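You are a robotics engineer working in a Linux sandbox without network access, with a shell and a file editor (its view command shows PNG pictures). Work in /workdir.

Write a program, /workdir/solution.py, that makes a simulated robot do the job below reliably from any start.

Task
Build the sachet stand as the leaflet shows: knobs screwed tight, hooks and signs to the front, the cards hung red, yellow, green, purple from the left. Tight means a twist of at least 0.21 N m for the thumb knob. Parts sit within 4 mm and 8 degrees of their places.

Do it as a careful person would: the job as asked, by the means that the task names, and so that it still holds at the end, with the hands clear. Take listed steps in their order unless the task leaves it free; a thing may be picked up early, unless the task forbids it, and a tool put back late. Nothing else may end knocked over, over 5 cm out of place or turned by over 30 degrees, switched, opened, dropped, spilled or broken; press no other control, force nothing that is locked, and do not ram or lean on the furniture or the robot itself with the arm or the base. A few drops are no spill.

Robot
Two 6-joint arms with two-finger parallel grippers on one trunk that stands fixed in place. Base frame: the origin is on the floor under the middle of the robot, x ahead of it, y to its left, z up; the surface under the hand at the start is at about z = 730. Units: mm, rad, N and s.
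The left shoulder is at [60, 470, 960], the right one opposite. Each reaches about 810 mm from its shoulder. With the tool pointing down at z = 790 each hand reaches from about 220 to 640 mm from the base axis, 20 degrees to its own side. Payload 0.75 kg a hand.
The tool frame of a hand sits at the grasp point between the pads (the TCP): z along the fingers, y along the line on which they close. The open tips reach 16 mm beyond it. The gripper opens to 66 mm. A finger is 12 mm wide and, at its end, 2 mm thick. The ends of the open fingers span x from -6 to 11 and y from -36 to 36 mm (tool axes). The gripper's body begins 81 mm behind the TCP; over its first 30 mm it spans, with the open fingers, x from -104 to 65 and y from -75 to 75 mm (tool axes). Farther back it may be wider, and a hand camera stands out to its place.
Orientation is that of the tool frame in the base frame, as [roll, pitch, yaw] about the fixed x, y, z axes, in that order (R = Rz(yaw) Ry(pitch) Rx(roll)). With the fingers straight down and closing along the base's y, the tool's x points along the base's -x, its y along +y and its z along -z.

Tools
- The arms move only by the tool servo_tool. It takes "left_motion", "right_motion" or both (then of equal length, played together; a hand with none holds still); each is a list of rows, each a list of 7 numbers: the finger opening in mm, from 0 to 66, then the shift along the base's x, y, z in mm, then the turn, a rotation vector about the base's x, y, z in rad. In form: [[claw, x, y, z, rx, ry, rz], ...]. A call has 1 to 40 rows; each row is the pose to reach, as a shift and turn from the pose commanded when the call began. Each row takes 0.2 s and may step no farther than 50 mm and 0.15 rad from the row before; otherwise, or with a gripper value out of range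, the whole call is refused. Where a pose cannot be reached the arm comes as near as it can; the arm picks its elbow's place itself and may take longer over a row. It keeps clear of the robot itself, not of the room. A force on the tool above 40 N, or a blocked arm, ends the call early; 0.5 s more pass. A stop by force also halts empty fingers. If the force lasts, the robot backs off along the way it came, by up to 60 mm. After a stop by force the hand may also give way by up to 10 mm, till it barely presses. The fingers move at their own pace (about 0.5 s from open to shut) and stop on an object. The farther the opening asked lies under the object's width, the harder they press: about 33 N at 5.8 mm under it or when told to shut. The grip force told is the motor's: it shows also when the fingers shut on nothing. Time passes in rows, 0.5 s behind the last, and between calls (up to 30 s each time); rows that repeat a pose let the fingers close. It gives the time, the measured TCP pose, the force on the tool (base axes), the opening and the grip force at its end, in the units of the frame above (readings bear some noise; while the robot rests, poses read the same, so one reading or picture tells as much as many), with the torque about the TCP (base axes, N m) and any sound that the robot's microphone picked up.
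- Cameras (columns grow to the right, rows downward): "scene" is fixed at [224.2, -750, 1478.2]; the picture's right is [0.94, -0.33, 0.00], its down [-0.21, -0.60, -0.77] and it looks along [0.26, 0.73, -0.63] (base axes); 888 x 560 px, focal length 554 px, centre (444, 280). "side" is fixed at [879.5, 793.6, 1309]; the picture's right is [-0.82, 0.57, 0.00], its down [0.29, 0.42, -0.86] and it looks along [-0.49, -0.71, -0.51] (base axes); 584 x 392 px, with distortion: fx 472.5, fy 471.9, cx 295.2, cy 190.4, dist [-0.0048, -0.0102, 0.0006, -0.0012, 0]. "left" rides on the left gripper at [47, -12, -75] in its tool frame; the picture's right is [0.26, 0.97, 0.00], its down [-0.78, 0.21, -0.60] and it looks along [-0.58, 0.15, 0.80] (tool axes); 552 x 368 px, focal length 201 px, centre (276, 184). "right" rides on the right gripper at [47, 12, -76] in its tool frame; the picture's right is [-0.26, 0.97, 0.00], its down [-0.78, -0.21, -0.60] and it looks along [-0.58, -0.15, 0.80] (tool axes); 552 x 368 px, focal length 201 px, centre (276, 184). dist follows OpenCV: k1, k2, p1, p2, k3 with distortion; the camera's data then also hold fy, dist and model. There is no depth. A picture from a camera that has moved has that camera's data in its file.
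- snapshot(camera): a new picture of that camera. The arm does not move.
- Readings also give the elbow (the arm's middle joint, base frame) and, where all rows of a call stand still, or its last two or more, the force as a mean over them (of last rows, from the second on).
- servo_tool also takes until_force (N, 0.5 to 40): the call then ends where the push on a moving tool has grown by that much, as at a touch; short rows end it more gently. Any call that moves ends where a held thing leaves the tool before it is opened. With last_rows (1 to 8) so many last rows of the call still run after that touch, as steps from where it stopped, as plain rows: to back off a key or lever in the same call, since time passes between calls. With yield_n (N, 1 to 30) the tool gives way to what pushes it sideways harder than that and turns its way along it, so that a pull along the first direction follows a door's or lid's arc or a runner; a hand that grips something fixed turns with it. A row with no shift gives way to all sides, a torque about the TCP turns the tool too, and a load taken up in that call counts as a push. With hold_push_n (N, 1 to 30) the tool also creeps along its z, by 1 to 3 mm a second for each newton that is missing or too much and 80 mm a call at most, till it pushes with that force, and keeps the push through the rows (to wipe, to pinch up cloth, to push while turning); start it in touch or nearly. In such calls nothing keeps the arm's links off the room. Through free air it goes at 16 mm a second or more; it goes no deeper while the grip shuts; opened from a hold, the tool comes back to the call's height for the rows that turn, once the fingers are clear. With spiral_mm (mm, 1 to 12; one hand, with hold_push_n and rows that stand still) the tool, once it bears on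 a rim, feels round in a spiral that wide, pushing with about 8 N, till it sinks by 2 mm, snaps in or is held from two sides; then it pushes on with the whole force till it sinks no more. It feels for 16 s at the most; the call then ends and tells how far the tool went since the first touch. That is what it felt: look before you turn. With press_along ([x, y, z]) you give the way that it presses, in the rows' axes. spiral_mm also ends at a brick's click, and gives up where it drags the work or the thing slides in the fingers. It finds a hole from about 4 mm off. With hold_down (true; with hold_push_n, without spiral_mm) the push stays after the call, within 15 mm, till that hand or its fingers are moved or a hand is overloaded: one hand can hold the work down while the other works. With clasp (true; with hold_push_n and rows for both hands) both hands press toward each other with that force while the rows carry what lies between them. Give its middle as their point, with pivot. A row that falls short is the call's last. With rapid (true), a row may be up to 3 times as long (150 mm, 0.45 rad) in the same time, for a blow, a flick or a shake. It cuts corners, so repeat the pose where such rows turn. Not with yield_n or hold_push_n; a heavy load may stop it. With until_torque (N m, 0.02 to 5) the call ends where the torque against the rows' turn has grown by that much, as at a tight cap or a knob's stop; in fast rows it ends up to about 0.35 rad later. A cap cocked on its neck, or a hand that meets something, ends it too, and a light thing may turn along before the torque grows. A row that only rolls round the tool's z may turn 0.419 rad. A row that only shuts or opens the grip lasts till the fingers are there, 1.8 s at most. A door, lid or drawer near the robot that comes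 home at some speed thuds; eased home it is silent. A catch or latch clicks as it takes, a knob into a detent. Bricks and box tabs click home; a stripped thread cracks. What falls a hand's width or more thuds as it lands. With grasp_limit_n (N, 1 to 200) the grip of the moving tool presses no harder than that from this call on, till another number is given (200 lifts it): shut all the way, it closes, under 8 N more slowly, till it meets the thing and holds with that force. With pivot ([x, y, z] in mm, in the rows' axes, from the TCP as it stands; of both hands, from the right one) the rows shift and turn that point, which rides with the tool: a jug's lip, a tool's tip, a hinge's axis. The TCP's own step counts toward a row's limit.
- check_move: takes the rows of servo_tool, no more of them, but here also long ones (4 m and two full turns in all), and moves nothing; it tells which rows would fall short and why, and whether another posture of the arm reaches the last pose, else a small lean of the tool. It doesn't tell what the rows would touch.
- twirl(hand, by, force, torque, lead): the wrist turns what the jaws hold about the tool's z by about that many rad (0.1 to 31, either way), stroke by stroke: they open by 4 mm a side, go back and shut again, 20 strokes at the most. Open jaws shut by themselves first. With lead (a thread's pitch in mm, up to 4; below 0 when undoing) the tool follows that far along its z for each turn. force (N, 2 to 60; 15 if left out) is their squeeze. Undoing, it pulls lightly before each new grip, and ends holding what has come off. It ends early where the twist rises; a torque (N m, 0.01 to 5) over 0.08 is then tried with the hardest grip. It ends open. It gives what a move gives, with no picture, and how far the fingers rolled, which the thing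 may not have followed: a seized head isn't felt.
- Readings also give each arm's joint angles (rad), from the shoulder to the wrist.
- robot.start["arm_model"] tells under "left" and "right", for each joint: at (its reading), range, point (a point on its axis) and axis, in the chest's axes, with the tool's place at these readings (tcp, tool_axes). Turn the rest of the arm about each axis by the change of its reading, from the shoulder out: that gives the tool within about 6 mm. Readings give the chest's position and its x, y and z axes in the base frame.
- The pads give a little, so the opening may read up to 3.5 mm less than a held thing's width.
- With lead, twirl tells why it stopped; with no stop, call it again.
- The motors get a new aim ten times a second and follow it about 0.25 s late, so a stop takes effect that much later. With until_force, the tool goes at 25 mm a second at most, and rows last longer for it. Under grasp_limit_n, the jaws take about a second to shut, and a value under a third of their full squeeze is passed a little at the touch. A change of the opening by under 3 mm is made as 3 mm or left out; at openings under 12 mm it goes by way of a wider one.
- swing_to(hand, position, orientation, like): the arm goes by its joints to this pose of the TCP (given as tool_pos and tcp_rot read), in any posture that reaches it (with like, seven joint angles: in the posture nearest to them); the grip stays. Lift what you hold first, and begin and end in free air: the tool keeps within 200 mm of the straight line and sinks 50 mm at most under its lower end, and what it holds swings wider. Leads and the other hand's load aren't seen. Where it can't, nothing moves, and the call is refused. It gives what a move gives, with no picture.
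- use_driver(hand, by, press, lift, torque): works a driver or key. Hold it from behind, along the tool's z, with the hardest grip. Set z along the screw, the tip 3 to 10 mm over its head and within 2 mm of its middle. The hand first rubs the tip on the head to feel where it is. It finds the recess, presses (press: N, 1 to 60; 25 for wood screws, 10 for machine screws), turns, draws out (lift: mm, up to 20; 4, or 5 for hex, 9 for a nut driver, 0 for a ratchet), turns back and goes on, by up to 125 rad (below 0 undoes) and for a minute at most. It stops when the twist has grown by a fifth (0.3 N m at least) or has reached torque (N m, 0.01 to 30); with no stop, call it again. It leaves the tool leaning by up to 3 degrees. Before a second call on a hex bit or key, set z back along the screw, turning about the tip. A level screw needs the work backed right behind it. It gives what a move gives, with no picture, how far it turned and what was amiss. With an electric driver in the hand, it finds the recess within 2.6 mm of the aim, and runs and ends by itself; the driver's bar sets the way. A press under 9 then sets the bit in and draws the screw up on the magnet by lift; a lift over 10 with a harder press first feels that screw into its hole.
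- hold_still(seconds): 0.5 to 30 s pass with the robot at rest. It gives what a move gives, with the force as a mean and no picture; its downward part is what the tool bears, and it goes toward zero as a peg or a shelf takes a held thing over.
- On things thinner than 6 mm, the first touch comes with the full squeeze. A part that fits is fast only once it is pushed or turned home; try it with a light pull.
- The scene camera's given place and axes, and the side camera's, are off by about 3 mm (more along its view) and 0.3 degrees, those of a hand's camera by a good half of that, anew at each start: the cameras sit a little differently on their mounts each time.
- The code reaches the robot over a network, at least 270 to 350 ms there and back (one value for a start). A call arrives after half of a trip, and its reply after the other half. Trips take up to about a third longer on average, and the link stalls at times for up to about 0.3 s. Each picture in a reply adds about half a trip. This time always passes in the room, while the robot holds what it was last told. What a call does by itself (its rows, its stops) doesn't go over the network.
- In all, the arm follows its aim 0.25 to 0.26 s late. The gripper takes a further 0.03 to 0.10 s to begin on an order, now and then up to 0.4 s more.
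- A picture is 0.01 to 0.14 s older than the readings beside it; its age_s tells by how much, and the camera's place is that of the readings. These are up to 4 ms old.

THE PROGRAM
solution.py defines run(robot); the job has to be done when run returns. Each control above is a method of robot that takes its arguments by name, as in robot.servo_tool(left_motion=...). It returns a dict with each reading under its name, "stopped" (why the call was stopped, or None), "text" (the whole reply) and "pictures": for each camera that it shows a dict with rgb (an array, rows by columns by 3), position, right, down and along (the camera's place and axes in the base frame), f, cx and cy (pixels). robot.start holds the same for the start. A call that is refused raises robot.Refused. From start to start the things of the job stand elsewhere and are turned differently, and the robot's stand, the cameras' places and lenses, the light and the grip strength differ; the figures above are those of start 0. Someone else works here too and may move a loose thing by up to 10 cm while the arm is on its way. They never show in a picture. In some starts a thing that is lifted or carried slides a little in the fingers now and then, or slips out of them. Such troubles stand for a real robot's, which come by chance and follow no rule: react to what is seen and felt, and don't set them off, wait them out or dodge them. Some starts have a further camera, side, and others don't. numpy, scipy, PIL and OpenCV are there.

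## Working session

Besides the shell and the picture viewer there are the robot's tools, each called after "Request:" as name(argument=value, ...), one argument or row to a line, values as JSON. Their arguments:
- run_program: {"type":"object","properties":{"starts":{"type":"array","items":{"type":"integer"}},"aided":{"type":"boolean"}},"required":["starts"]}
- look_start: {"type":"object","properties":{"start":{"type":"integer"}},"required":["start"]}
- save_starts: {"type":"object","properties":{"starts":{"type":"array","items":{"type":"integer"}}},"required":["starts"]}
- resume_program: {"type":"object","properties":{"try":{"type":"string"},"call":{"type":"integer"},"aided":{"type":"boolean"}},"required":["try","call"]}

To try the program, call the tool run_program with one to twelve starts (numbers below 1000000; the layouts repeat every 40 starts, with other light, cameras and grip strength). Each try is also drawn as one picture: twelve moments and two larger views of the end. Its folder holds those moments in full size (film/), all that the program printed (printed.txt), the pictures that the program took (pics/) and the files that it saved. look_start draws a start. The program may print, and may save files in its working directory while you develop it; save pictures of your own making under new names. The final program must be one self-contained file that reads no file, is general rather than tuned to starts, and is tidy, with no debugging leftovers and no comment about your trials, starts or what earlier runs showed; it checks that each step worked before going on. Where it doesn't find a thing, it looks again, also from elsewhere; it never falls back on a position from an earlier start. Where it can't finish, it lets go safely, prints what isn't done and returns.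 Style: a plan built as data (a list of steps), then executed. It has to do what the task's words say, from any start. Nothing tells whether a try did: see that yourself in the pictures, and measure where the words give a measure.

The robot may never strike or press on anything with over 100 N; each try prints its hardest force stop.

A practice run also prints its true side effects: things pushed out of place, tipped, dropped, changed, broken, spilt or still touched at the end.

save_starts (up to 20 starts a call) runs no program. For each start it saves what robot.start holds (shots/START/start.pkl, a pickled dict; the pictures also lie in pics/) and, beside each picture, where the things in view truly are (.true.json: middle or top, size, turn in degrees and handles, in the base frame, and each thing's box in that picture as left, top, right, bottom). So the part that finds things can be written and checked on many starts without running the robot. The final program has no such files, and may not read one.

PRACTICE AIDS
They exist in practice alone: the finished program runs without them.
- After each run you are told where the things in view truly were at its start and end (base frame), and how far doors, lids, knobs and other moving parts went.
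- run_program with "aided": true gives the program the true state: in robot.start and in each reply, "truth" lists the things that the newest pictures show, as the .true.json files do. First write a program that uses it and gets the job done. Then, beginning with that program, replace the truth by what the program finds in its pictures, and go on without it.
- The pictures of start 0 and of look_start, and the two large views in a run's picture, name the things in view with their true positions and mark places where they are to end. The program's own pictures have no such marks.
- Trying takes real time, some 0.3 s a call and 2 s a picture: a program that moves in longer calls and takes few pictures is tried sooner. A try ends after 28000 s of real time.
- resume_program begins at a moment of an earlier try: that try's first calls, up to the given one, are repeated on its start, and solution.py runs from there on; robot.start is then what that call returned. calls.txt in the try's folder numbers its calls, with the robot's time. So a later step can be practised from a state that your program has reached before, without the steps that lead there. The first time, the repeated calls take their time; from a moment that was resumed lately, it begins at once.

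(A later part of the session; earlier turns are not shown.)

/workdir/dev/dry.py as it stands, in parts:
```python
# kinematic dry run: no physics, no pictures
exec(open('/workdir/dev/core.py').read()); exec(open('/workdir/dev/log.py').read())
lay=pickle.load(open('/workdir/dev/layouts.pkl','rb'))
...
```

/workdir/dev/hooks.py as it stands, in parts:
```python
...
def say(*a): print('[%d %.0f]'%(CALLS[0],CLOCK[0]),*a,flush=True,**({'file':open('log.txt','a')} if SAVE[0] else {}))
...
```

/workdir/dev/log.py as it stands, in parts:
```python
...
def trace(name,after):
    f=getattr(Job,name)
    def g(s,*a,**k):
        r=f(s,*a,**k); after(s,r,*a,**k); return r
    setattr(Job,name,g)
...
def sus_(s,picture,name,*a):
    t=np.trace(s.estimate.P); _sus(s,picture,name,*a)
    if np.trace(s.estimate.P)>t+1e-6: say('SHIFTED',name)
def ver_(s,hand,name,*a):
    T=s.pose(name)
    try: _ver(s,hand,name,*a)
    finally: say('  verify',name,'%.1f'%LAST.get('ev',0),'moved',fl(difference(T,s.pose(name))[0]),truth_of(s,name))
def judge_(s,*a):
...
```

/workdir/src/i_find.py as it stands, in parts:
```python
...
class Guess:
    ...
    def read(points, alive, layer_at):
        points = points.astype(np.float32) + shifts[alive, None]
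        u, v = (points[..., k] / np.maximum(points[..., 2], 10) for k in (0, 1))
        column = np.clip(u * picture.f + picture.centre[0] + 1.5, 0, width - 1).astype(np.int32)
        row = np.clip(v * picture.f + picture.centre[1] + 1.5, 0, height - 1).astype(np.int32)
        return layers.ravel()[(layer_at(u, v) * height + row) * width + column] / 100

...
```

```bash
cd /workdir; python3 - <<'E'
import re
s=open('dev/log.py').read()
s=s.replace("    try: _ver(s,hand,name,*a)\n","    try: return _ver(s,hand,name,*a)\n")
s=s.replace("t=np.trace(s.estimate.P); _sus(s,picture,name,*a)\n    if np.trace(s.estimate.P)>t+1e-6: say('SHIFTED',name)","t=np.trace(s.estimate.P); r=_sus(s,picture,name,*a)\n    if np.trace(s.estimate.P)>t+1e-6: say('SHIFTED',name)\n    return r")
open('dev/log.py','w').write(s)
E
cat src/z_job.py src/j_hands.py src/m_ways.py src/n_bar.py src/o_knobs.py src/p_cards.py
```

```text
# ---------------------------------------------------------------- the job

LEFT, RIGHT, ATTEMPTS = 0, 1, 12
SIGN_SEATS = {"plate": PLATE_SEAT, "header": Seat("bar", pose((0, SLOT_Y, 4)), 10, (75, 0, 0), (1.5, 0), (2.5, 0), (6, 0), (0, 8))}


@dataclass
class Errand:
    """A part on its way: the hand that carries it, the seat that it goes to next, and whether that is its last."""
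    name: str
    hand: str
    seat: Seat
    last: bool


class Job(CardWork):
    def __init__(self, robot):
        super().__init__(robot)
        self.fitted, self.seats, self.shunned, self.errand = {}, {}, [], None
        self.step, self.placed_by, self.again = None, {}, []

    def spare(self, kind):
        return [n for n in self.things() if kind_of(n) == kind and n not in self.fitted.values()]

    def unsettle(self):
        """Whatever was touched may have given way a little; the frame sways in its sockets and the hooks rock in their holes."""
        for name, seat in self.seats.items():
            if kind_of(name) == "hook":
                self.presume(name, seat)
        for name in BASES:
            self.estimate.loosen(name, spread(0.5, 0, 0, 0.15))
        if "bar" in self.fitted:
            self.estimate.loosen("bar", spread(1.5, 0.1, 0.1, 0.3))
            for side in (LEFT, RIGHT):
                self.estimate.loosen(self.fitted["post", side], spread(0, 0.4, 0, 0), pose(POST_LENGTH * Z))

    def hook_under(self, name):
        parent = self.estimate.frames[name].parent
        return parent if parent and kind_of(parent) == "hook" else None

    def freed(self, name):
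        """The pose in which a part has come free of where it is."""
        if self.hook_under(name):
            return self.pose(name) @ card_seat(self.hook_under(name)).approach(22)
        return shifted(self.pose(name), (KINDS[kind_of(name)].snug + 8) * Z)

    def pick_up(self, names, goals, relays):
        ways = {n: self.way_for(n, self.freed(n), goals, relays, self.shunned) for n in ([self.errand.name] if self.errand else names)}
        name = min(ways, key=lambda n: ways[n][0])
        if ways[name][0] == np.inf:
            raise Trouble(f"no hand can take the {name} to its place")
        ((hand, number, seat), *later), kind, hook = ways[name][1], KINDS[kind_of(name)], self.hook_under(name)
        self.errand = Errand(name, hand, seat, not later)
        self.shunned.append((name, hand, number))
        self.park(OTHER[hand])
        self.unsettle()
        self.take(hand, name, kind.grips[number], kind)
        if hook:
            self.unhang(hand, hook)
        else:
            self.lift(hand, kind.snug, 25)

    def bring(self, role, names, goals, relays=lambda name: ()):
        """Takes one of these parts to one of the goals. It goes on from wherever an earlier attempt left the part."""
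        for _ in range(6):
            if len(self.free_hands()) == 2:
                self.pick_up(names, goals, relays)
            errand = self.errand
            self.unsettle()
            getattr(self, errand.seat.skill)(errand.hand, errand.seat)
            self.let_go(errand.hand, errand.seat, KINDS[kind_of(errand.name)].opening)
            self.shunned = []
            if errand.last:
                self.fitted[role], self.seats[errand.name], self.errand = errand.name, errand.seat, None
                self.placed_by[errand.name] = self.step
                return
        raise Trouble(f"the {self.errand.name} does not get to its place")

    def vacant(self, seats):
        """Those of the seats that hold no part."""
        parts = np.array([self.pose(n)[:3, 3] for n in self.things() if n not in BASES])
        return [seat for seat in seats if norm(parts - seat.frame(self.estimate)[:3, 3], axis=1).min() > 14]

    def fit_sign(self, name):
        self.bring(name, [name], [SIGN_SEATS[name]])

    def fit_post(self, side):
        self.bring(("post", side), self.spare("post"), socket_seats(side), lambda name: self.vacant(socket_seats(LEFT) * side))

    def fit_bar(self):
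        self.bring("bar", ["bar"], [stud_seat(SOCKETS[RIGHT][0])], self.free_places)
        for side in (LEFT, RIGHT):
            post = self.fitted["post", side]
            R = self.estimate.relative(post, "bar")[:3, :3]
            self.estimate.put(post, "bar", pose((SOCKETS[side][0], 0, 0), R) @ pose(-POST_LENGTH * Z), np.zeros(6))
            self.estimate.loosen(post, spread(0.4, 0.8, 0.2, 1.5), pose(POST_LENGTH * Z))

    def fit_knob(self, side):
        self.bring(("knob", side), self.spare("knob"), knob_seats(self.fitted["post", side]), lambda name: self.vacant(KNOB_PERCHES))

    def tighten(self, side):
        self.unsettle()
        self.screw(self.fitted["knob", side])

    def fit_hook(self, number):
        *holes, goal = [hole_seat("bar", x, HOOK_Y, BAR_THICKNESS) for x in HOOK_HOLES[:number + 1]]
        holes += [hole_seat("left tray", *guess.base[:3, 3]) for guess in HOOK_RACK]
        self.bring(("hook", number), self.spare("hook"), [goal], lambda name: self.vacant(holes))

    def fit_card(self, number):
        goal, *hooks = [card_seat(self.fitted["hook", n]) for n in range(number, 4)]
        self.bring(("card", number), [COLOURS[number] + " card"], [goal], lambda name: self.vacant(hooks))

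    def inspect(self):
        """Looks the stand over. For a part that has left its seat, the step that put it there is to be done again."""
        self.unsettle()
        self.look_afresh()
        middle = apply(self.pose("bar"), (0, -20, -40))
        self.view(middle, 300, [self.view(middle, 300, (), HANDS, X - Z)], HANDS, X - Z)
        loose = [name for name in self.seats if kind_of(name) in ("plate", "hook", "card", "header")]
        for name in [name for name in loose if self.borne_out(name, self.views[-2:]) < -1.5]:
            self.refind(name)
            if not self.sits(name, self.seats[name]):
                self.fitted = {role: other for role, other in self.fitted.items() if other != name}
                self.again.append(self.placed_by[name])
                del self.seats[name]

    def clear_hands(self):
        for hand in HANDS:
            self.park(hand)

    def withdraw(self, hand):
        """Takes the strain off a hand and draws it back from whatever it is near."""
        arm = self.arms[hand]
        self.rest(hand)
        if not arm.held and arm.opening == 0:
            self.fingers(hand, float(np.clip(arm.gap + 16, 20, 66)))
        if self.clearance(hand, [arm.q], self.obstacles(hand))[0] < 12:
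            T = arm.true_pose()
            if not arm.held:
                self.slide(hand, backed(T, 40))
            elif kind_of(arm.held) == "card":
                self.slide(hand, shifted(T, -45 * self.pose(arm.held)[:3, 1]))
            else:
                self.lift(hand, KINDS[kind_of(arm.held)].snug)

    def recover(self, trouble):
        for hand in HANDS:
            self.withdraw(hand)
        self.witness = ()
        self.look_afresh()
        if isinstance(trouble, Lost):
            self.refind(trouble.name)

    def put_aside(self, hand):
        """Sets the held part down on the free place that suits the arm best."""
        name, obstacles = self.arms[hand].held, self.obstacles(hand)
        opening = KINDS[kind_of(name)].opening
        self.set_down(hand, min(self.free_places(name), key=lambda seat: self.strain(
            hand, self.tool_for(hand, seat.frame(self.estimate)), opening, obstacles)))
        self.fingers(hand, opening)
        self.release(hand, None)
        self.back_off(hand)

    def stand_down(self):
        """Lets go and takes the hands clear, as far as that can be done."""
        for action, hand in product((self.withdraw, self.put_aside, self.park), HANDS):
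            if action != self.put_aside or self.arms[hand].held:
                with suppress(Trouble, self.robot.Refused):
                    action(hand)

    def carry_out(self, step):
        """Tries a step until it has worked; tells whether it has."""
        self.step, trouble = step, None
        for _ in range(ATTEMPTS):
            try:
                if trouble:
                    self.recover(trouble)
                self.roll_call(self.snap("scene"))
                step.action(self, *step.arguments)
                return True
            except (Trouble, self.robot.Refused) as error:
                trouble = error
                print(f"{step.title}: {error}")
        return False


@dataclass
class Step:
    title: str
    action: callable
    arguments: tuple = ()


SIDES = {"right": RIGHT, "left": LEFT}
PLAN = [
    Step("find the trays and the foot", Job.find_bases),
    Step("find the parts on the right tray", Job.survey_right_tray),
    Step("find the parts on the left tray", Job.survey_left_tray),
    Step("bring the foot within reach", Job.bring_foot),
    Step("put the price plate into its holder", Job.fit_sign, ("plate",)),
    *(Step(f"stand the {word} post in its socket", Job.fit_post, (side,)) for word, side in SIDES.items()),
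    Step("lay the cross bar on the posts", Job.fit_bar),
    *(step for word, side in SIDES.items() for step in (Step(f"set the {word} knob on its stud", Job.fit_knob, (side,)),
                                                        Step(f"screw the {word} knob tight", Job.tighten, (side,)))),
    *(Step(f"put a hook into hole {number + 1}", Job.fit_hook, (number,)) for number in (3, 2, 1, 0)),
    *(Step(f"hang the {colour} card", Job.fit_card, (number,)) for number, colour in enumerate(COLOURS)),
    Step("put the header into the bar's slot", Job.fit_sign, ("header",)),
    Step("look the stand over", Job.inspect),
    Step("take the hands clear", Job.clear_hands)]


def run(robot):
    job, steps = Job(robot), list(PLAN)
    while steps and job.carry_out(steps[0]):
        steps, job.again = sorted(job.again, key=PLAN.index) + steps[1:], []
    if steps:
        job.stand_down()
        print("Not done:", "; ".join(step.title for step in steps))
    else:
        print("The stand is built.")


# ---------------------------------------------------------------- taking hold and letting go

PAD, STANDOFF = np.array([2.5, 0, 5.0]), 27.0


def grip_at(point, closing, approach):
    """The tool's pose in a thing's frame, with the middle of the pads at that point."""
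    y, z = unit(closing), unit(approach)
    R = np.c_[np.cross(y, z), y, z]
    return pose(point - R @ PAD, R)


def backed(T, distance):
    return T @ pose((0, 0, -distance))


class Hands(Survey):
    def near(self, name, radius=260):
        """The things around one thing, itself first."""
        middle = self.pose(name)[:3, 3]
        return [name] + [n for n in self.things() if n != name and norm(self.pose(n)[:2, 3] - middle[:2]) < radius]

    def reach_for(self, hand, name, grip, opening):
        """Brings the open fingers round a thing."""
        arm = self.arms[hand]
        arm.opening = opening
        self.travel(hand, within_reach(hand, backed(self.pose(name) @ grip, 2 * STANDOFF)))
        self.verify(hand, name, self.near(name), spread(10, 2, 1, 6))
        self.slide(hand, backed(self.pose(name) @ grip, STANDOFF))
        self.look(hand, self.near(name))
        self.settle(hand, backed(self.pose(name) @ grip, STANDOFF), tolerance(2, 5, 2, axis=arm.true_pose()[:3, 2]), PAD, 2)
        self.slide(hand, self.pose(name) @ grip, 8)
        self.settle(hand, self.pose(name) @ grip, tolerance(1.3, 1.5, 2, axis=arm.true_pose()[:3, 2]), PAD, 3)

    def back_off(self, hand):
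        """Draws the open fingers straight back from a thing, and then a little farther."""
        start = self.arms[hand].true_pose()
        far = self.arms[hand].solve(within_reach(hand, backed(start, 1.8 * STANDOFF)))
        path = self.line(hand, backed(start, STANDOFF), 9)
        self.follow(hand, path + list(np.linspace(path[-1], far, 3)[1:]) * bool(joint_room(far) > 0))

    def take(self, hand, name, grip, kind):
        """Closes the fingers on a thing; from then on it rides with the tool, flat between the pads."""
        arm, estimate = self.arms[hand], self.estimate
        self.reach_for(hand, name, grip.skew @ grip.pose, kind.opening + 2 * norm((grip.skew @ grip.pose - grip.pose)[:3, 3]))
        self.fingers(hand, 0)
        if not max(kind.width - 3.6, 0.4 * kind.width) < arm.gap < kind.width + 2.5:
            raise Lost(name, "is not between the fingers")
        estimate.frames[name].base = estimate.frames[name].base @ grip.skew
        estimate.attach(name, arm.tool)
        arm.held, arm.grasp = name, arm.gap
        self.align_with_pads(hand, grip.pose)

    def align_with_pads(self, hand, grip):
        arm, estimate = self.arms[hand], self.estimate
        name, pads = arm.held, pose(PAD)
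        estimate.loosen(name, [0.5, 3, 0.5, rad(5), rad(1.2), rad(5)], grip @ pads)
        for _ in range(2):
            off = inv(pads) @ estimate.relative(name, arm.tool) @ grip @ pads
            A = np.zeros((6, len(estimate.P)))
            A[:, estimate.frames[name].columns] = adjoint(inv(grip @ pads))
            estimate.observe(A[1::2], -np.r_[off[:3, 3], rotvec(off[:3, :3])][1::2], [0.25, rad(0.7), rad(0.7)])

    def tool_for(self, hand, T):
        """The tool's pose at which the held thing has this pose."""
        arm = self.arms[hand]
        return T @ inv(self.estimate.relative(arm.held, arm.tool))


# ---------------------------------------------------------------- how each part is held and where it may go

@dataclass
class Grip:
    """The tool's pose on a part. Taking the part may tip it by the skew."""
    cost: float
    pose: np.ndarray
    skew: np.ndarray = field(default_factory=pose)


def grips_about(points, closings, leans, toll=0.08, short=0.0):
    """The fingers lean about the line on which they close, above zero with the camera on top, and stop short of a point."""
    return [Grip(toll * abs(lean) + 3 * (lean < 0) + extra, backed(grip_at(point, closing, turn(rad(lean) * closing) @ -Z), short))
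            for *point, extra in points for closing in closings for lean in leans]


@dataclass
class Kind:
    grips: list
    width: float
    opening: float
    snug: float


CARD_GRIPS = grips_about([(-13, 0, 145, 0), (13, 0, 145, 0)], (Y, -Y), (0, 20, 32, 44))
KINDS = {
    "plate": Kind(grips_about([(0, 0, 42, 0)], (Y, -Y), (0, 15, 30, 45, -20)), 4, 24, 14),
    "header": Kind(grips_about([(0, 0, 52, 0)], (Y, -Y), (0, 15, 30, 45, -20)), 4, 24, 14),
    "post": Kind(grips_about([(0, 0, 100, 0), (0, 0, 125, 2)], (X, Y, -X, -Y), (55, 70, 82), 0)
                 + grips_about([(0, 0, 100, 12)], (X, Y, -X, -Y), (55, 70, 85), 0, short=5), 20, 38, 42),
    "bar": Kind(grips_about([(0, 0, 12, 0), (0, 0, 15, 4), (0, 0, 18.5, 25), (-30, 0, 13, 6), (30, 0, 13, 6), (-60, 0, 13, 18), (60, 0, 13, 18)],
                            (Y, -Y), (0, 12, 24, 34, -12, -24, -34)), 34, 52, 0),
    "knob": Kind(grips_about([(0, 0, 13.5, 0)], np.c_[ring(0, 0, 1, 8), np.zeros(8)], (0, 18, 32, 45, 58, -22, -38)), 27.7, 46, 0),
    "hook": Kind(grips_about([(0, 0, 14, 0)], (X, -X), (0, 15, 30, 42, -20))
                 + grips_about([(0, 0, 10, 20)], (Y, -Y), (0, 25, 42, -25, -44), short=13.5), 14, 28, 12),
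    "card": Kind(CARD_GRIPS + [Grip(grip.cost + 12, grip.pose, pose(R=Rx(rad(3)))) for grip in CARD_GRIPS], 1.5, 20, 30)}


def socket_seats(side):
    return [Seat("foot", flat(*SOCKETS[side], 8, k * np.pi / 2), 42, (10, 10, 0), (2, 2), (1.5, 1.5), (4, 4), (2, 2)) for k in range(4)]


def hole_seat(on, x, y, z):
    return Seat(on, pose((x, y, z)), 12, (3.5, 3.5, -12), (2, 2), (0.3, 0.3), (0.5, 0.5), (2, 2), dip=4,
                play=(0.4, 1.4, 0.4, 1.5), droop=2.7)


PLATE_SEAT = Seat("foot", pose((0, HOLDER_Y, 8)), 10.5, (35, 0, 0), (3, 0), (2.5, 0), (6, 0), (0, 6))


class Ways(Seating):
    def free_places(self, name, count=150):
        """Seats on the table and on the trays where a part stands clear of everything else."""
        trays, seats = [(inv(self.pose(n)), SHAPES[n].boxes[0]) for n in TRAYS], []
        obstacles, boxes = np.concatenate([self.surroundings(name), self.fixed]), SHAPES[name].boxes.copy()
        boxes[:, 4] += [10, 10, -1.5]
        for x, y, yaw in self.random.uniform((self.edge + 45, -500, -np.pi), (600, 600, np.pi), (4000, 3)):
            raised = any(np.all(np.abs(apply(back, (x, y, 0)) - box[0])[:2] < box[4, :2] - 30) for back, box in trays)
            T = flat(x, y, TABLE + 8 * raised - corners(SHAPES[name].boxes)[..., 2].min(), yaw)
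            if len(seats) < count and separation(placed(T, boxes), obstacles, 1).min() > 0:
                seats.append(Seat("left tray", inv(self.pose("left tray")) @ T, 0, toll=8, play=(3, 5, 3, 3), skill="set_down"))
        return seats

    def fitness(self, name, T, free, holds, taking):
        """The strain of each of these (hand, grip) on a part between one pose and another, where it has come free."""
        kind, out = KINDS[kind_of(name)], {}
        obstacles = {hand: self.obstacles(hand, [name, OTHER[hand]]) for hand in HANDS}
        for hand, number in holds:
            grip = kind.grips[number]
            held, cost = grip.skew @ grip.pose if taking else grip.pose, 0.0
            for share, tool in ((1, T @ held), (0.3, backed(T @ held, STANDOFF + 3)), (0.3, free @ held)):
                cost += share * self.strain(hand, tool, kind.opening, obstacles[hand]) if cost < np.inf else 0
            if cost < np.inf:
                out[hand, number] = cost
        return out

    def way_for(self, name, free, goals, relays, shunned):
        """The cheapest row of (hand, grip, seat) that takes a part to one of its goals, by way of a relay if that is better."""
        def at(seat, holds):
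            T = seat.frame(self.estimate)
            return self.fitness(name, T, T @ seat.approach(22), holds, False)

        def cheapest(first, second, seat):
            legs = [(first[hold] + strain + grips[hold[1]].cost + seat.toll, [(*hold, seat)]) for hold, strain in second.items() if hold in first]
            return min(legs, key=cost_of, default=(np.inf, []))

        grips = KINDS[kind_of(name)].grips
        every = [(hand, number) for hand in HANDS for number in range(len(grips))]
        start = {hold: cost + 10 * shunned.count((name, *hold)) for hold, cost in self.fitness(name, self.pose(name), free, every, True).items()}
        ends = [(seat, at(seat, every)) for seat in goals]
        best = min((cheapest(start, end, seat) for seat, end in ends), key=cost_of)
        for relay in relays(name) if best[0] > 14 else ():
            there = cheapest(start, at(relay, start), relay)
            if there[0] + 10 < best[0]:
                again = at(relay, {hold for _, end in ends for hold in end})
                onward = min((cheapest(again, end, seat) for seat, end in ends), key=cost_of)
                best = min(best, (there[0] + 10 + onward[0], there[1] + onward[1]), key=cost_of)
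        return best


# ---------------------------------------------------------------- the cross bar

STUD_LENGTH = STUD_TOP - POST_LENGTH


class Studs(Seat):
    """The bar's seat on the two studs as they stand; the hole that is its leading corner lies right over its stud."""

    def frame(self, estimate):
        foot = estimate.pose("foot")
        tops = sorted((apply(estimate.relative(f"post {i}", "foot"), (0, 0, STUD_TOP)) for i in (1, 2)), key=lambda p: p[0])
        R = Rz(np.arctan2(*(tops[1] - tops[0])[1::-1]))
        return foot @ pose(np.r_[tops[int(self.corner[0] > 0)][:2], self.place[2, 3]] - R @ self.corner, R)


def stud_seat(x, tilt=2.5):
    return Studs("foot", pose((0, SOCKETS[0][1], 8 + POST_LENGTH)), STUD_LENGTH, (x, 0, 0), (tilt, 0), rub=(6, 6), dip=4,
                 play=(2, 0.3, 0.3, 0.6), skill="lay_bar")


class BarWork(Ways):
    def lay_bar(self, hand, seat):
        """Threads the bar on one stud, then on the other, and lowers it. It pivots in the fingers, which the camera sees."""
        self.travel(hand, self.tool_for(hand, seat.frame(self.estimate) @ seat.approach(18)))
        ends = [x for x, _ in SOCKETS[::-1]]
        for attempt in range(12):
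            threaded = [x for x in ends if self.sunk(hand, stud_seat(x)) > 4.5]
            if len(threaded) == 2:
                self.press_in(hand, stud_seat(ends[0], 0))
                self.watch(hand, ["foot"])
                if min(self.sunk(hand, stud_seat(x)) for x in ends) > STUD_LENGTH - 5:
                    return self.rest(hand)
                continue
            seat = stud_seat(-threaded[0], -3.5) if threaded else stud_seat(ends[0])
            free = [f"post {i}" for i in (1, 2) if all(self.estimate.relative(f"post {i}", "foot")[0, 3] * x < 0 for x in threaded)]
            if attempt:
                self.slide(hand, self.tool_for(hand, seat.frame(self.estimate) @ seat.approach(8)), 4)
            self.hover(hand, seat, 4, ["foot", "plate", *free])
            self.feel_in(hand, seat)
            self.watch(hand, ["foot"], ("scene",))
        raise Trouble("the bar does not go onto the studs")


# ---------------------------------------------------------------- the knobs

PITCH, LEAD_IN, THREAD, TIGHT, TWIST_RATE = 1.25, 5.0, 6.9, 0.42, 0.75


KNOB_PERCHES = [Seat("bar", flat(x, -2, BAR_THICKNESS, k * np.pi / 2), 0, play=(2, 0.5, 0.3, 8), skill="set_down")
                for x in (-108, -62, 0, 62, 108) for k in range(4)]


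def knob_seats(post):
    return [Seat(post, flat(0, 0, STUD_TOP - LEAD_IN, k * np.pi / 2), LEAD_IN, rub=(3.5, 3.5), press=3, dip=3, force=5,
                 play=(0.5, 1, 1.5, 4)) for k in range(4)]


class KnobWork(BarWork):
    def knob_gap(self, name):
        return self.estimate.relative(name, "bar")[2, 3] - BAR_THICKNESS

    def straddle(self, name):
        """Puts the fingers of the better placed hand round a knob, on its axis and with the wrist wound back."""
        frame = self.estimate.frames[name]
        frame.base = frame.base @ pose(R=Rotation.align_vectors([self.pose(name)[2, :3]], [Z])[0].as_matrix())
        height = 20.0 - self.knob_gap(name)
        options = []
        for hand in HANDS:
            obstacles = self.obstacles(hand, [name, OTHER[hand]])
            for grip in (pose((0, 0, height), Rz(k * np.pi / 4) @ DOWN) for k in range(8)):
                q = self.arms[hand].solve(self.pose(name) @ grip)
                options.append((self.strain(hand, self.pose(name) @ grip, 42, obstacles) + 40 * abs(SIDE[hand] * q[5] + 2.42), hand, grip))
        cost, hand, grip = min(options, key=lambda option: option[0])
        if cost == np.inf:
            raise Trouble(f"no hand can turn the {name}")
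        self.park(OTHER[hand])
        self.reach_for(hand, name, grip, 42)
        return hand

    def screw(self, name):
        """Spins a knob down in long strokes of the wrist, then tightens it in short steps to a measured twist."""
        hand = self.straddle(name)
        arm = self.arms[hand]
        start, wound = arm.q[5], lambda: SIDE[hand] * (arm.q[5] - start)
        room = (HIGHEST[5] - 0.12 - SIDE[hand] * start) // (np.pi / 4) * np.pi / 4
        for stroke in range(16):
            if not 24 < self.fingers(hand, 0) < 31:
                raise Trouble(f"the fingers did not close on the {name}")
            free = min((self.knob_gap(name) - 0.55) / PITCH * 2 * np.pi, THREAD / PITCH * 2 * np.pi - stroke * room)
            if free > 0.5:
                self.roll(hand, min(free, room), until_torque=0.2)
            for _ in range(30):
                if arm.twist >= TIGHT or wound() > room - 0.07:
                    break
                self.roll(hand, min(np.clip((TIGHT + 0.05 - abs(arm.twist)) / TWIST_RATE, 0.04, 0.39), room - wound()))
            twist = arm.twist
            if twist > 0.15:
                self.roll(hand, -twist / STIFFNESS[5] * 1000)
            self.fingers(hand, 42)
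            if twist >= TIGHT:
                self.back_off(hand)
                return hand
            self.roll(hand, -np.round(wound() / (np.pi / 4)) * np.pi / 4)
            self.estimate.loosen(name, spread(0.1, 0.1, 1.2, 10))
            self.look(hand, [name, "bar"])
        raise Trouble(f"the {name} does not get tight")


# ---------------------------------------------------------------- the cards

HANG_Y, HANGING, THREADING = -36.0, 137.7, 130.5


class Wire(Seat):
    """A card's seat on a hook: it hangs plumb, halfway along the wire."""

    def frame(self, estimate):
        hole = apply(estimate.pose(self.on), self.place[:3, 3])
        return flat(*hole[:2], hole[2] - HANGING, yaw_of(estimate.pose("bar")))

    def approach(self, height, *_):
        return pose((0, WIRE[2, 1] - HANG_Y - height - 6, WIRE[2, 2] - WIRE[1, 2] + HANGING - THREADING))


def card_seat(hook, y=HANG_Y):
    place = pose((0, y, np.interp(y, WIRE[::-1, 1], WIRE[::-1, 2])))
    return Wire(hook, place, 0, (0, 0, HANGING), play=(3, 2, 1, 6), skill="hang")


class CardWork(KnobWork):
    def on_wire(self, hand, hook, y, rise=HANGING - THREADING):
        """The tool's pose with the held card at that place along a hook's wire, raised so that the wire is in mid hole."""
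        return self.tool_for(hand, shifted(card_seat(hook, y).frame(self.estimate), rise * Z))

    def hang(self, hand, seat):
        """Runs the card's hole along the wire from its tip, then lowers the card until it nearly hangs."""
        hook, tip, marks = seat.on, WIRE[2, 1], self.near(seat.on, 200)
        self.travel(hand, self.on_wire(hand, hook, tip - 28))
        self.call_witness(hand, seat)
        cameras = () if self.witness else ("scene", "side")
        self.watch(hand, marks, cameras)
        self.slide(hand, self.on_wire(hand, hook, tip - 10), 6)
        for _ in range(3):
            self.watch(hand, marks)
            goal, point = self.on_wire(hand, hook, tip - 10), self.held_point(hand, (0, 0, THREADING))
            within = tolerance(1.8, 4, 3, axis=self.pose("bar")[:3, 1])
            if self.arms[hand].fewest_joints(goal, point, within)[1] < 1.3:
                break
            self.settle(hand, goal, within, point, 3)
        self.follow(hand, [self.arms[hand].solve(self.on_wire(hand, hook, y)) for y in np.linspace(tip - 4, HANG_Y, 9)])
        fits = [self.estimate.fit(picture, [hook]) for picture in self.watch(hand, marks, cameras)]
        undisturbed = np.average([fit.share for fit in fits], weights=[fit.counts[hook] + 0.01 for fit in fits]) > 0.44
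        if not undisturbed or norm(self.offset(self.arms[hand].held, seat) - (HANGING - THREADING) * Z) > 9:
            raise Trouble("the wire has missed the card's hole")
        self.settle(hand, self.on_wire(hand, hook, HANG_Y, 1.5), tolerance(1.5, 2.5, 3), point, 2)

    def unhang(self, hand, hook):
        now = apply(self.estimate.relative(self.arms[hand].held, hook), (0, 0, THREADING))[1]
        places = np.r_[now, np.arange(now, WIRE[2, 1] - 28, -5)]
        self.follow(hand, [self.arms[hand].solve(self.on_wire(hand, hook, y)) for y in places])
```

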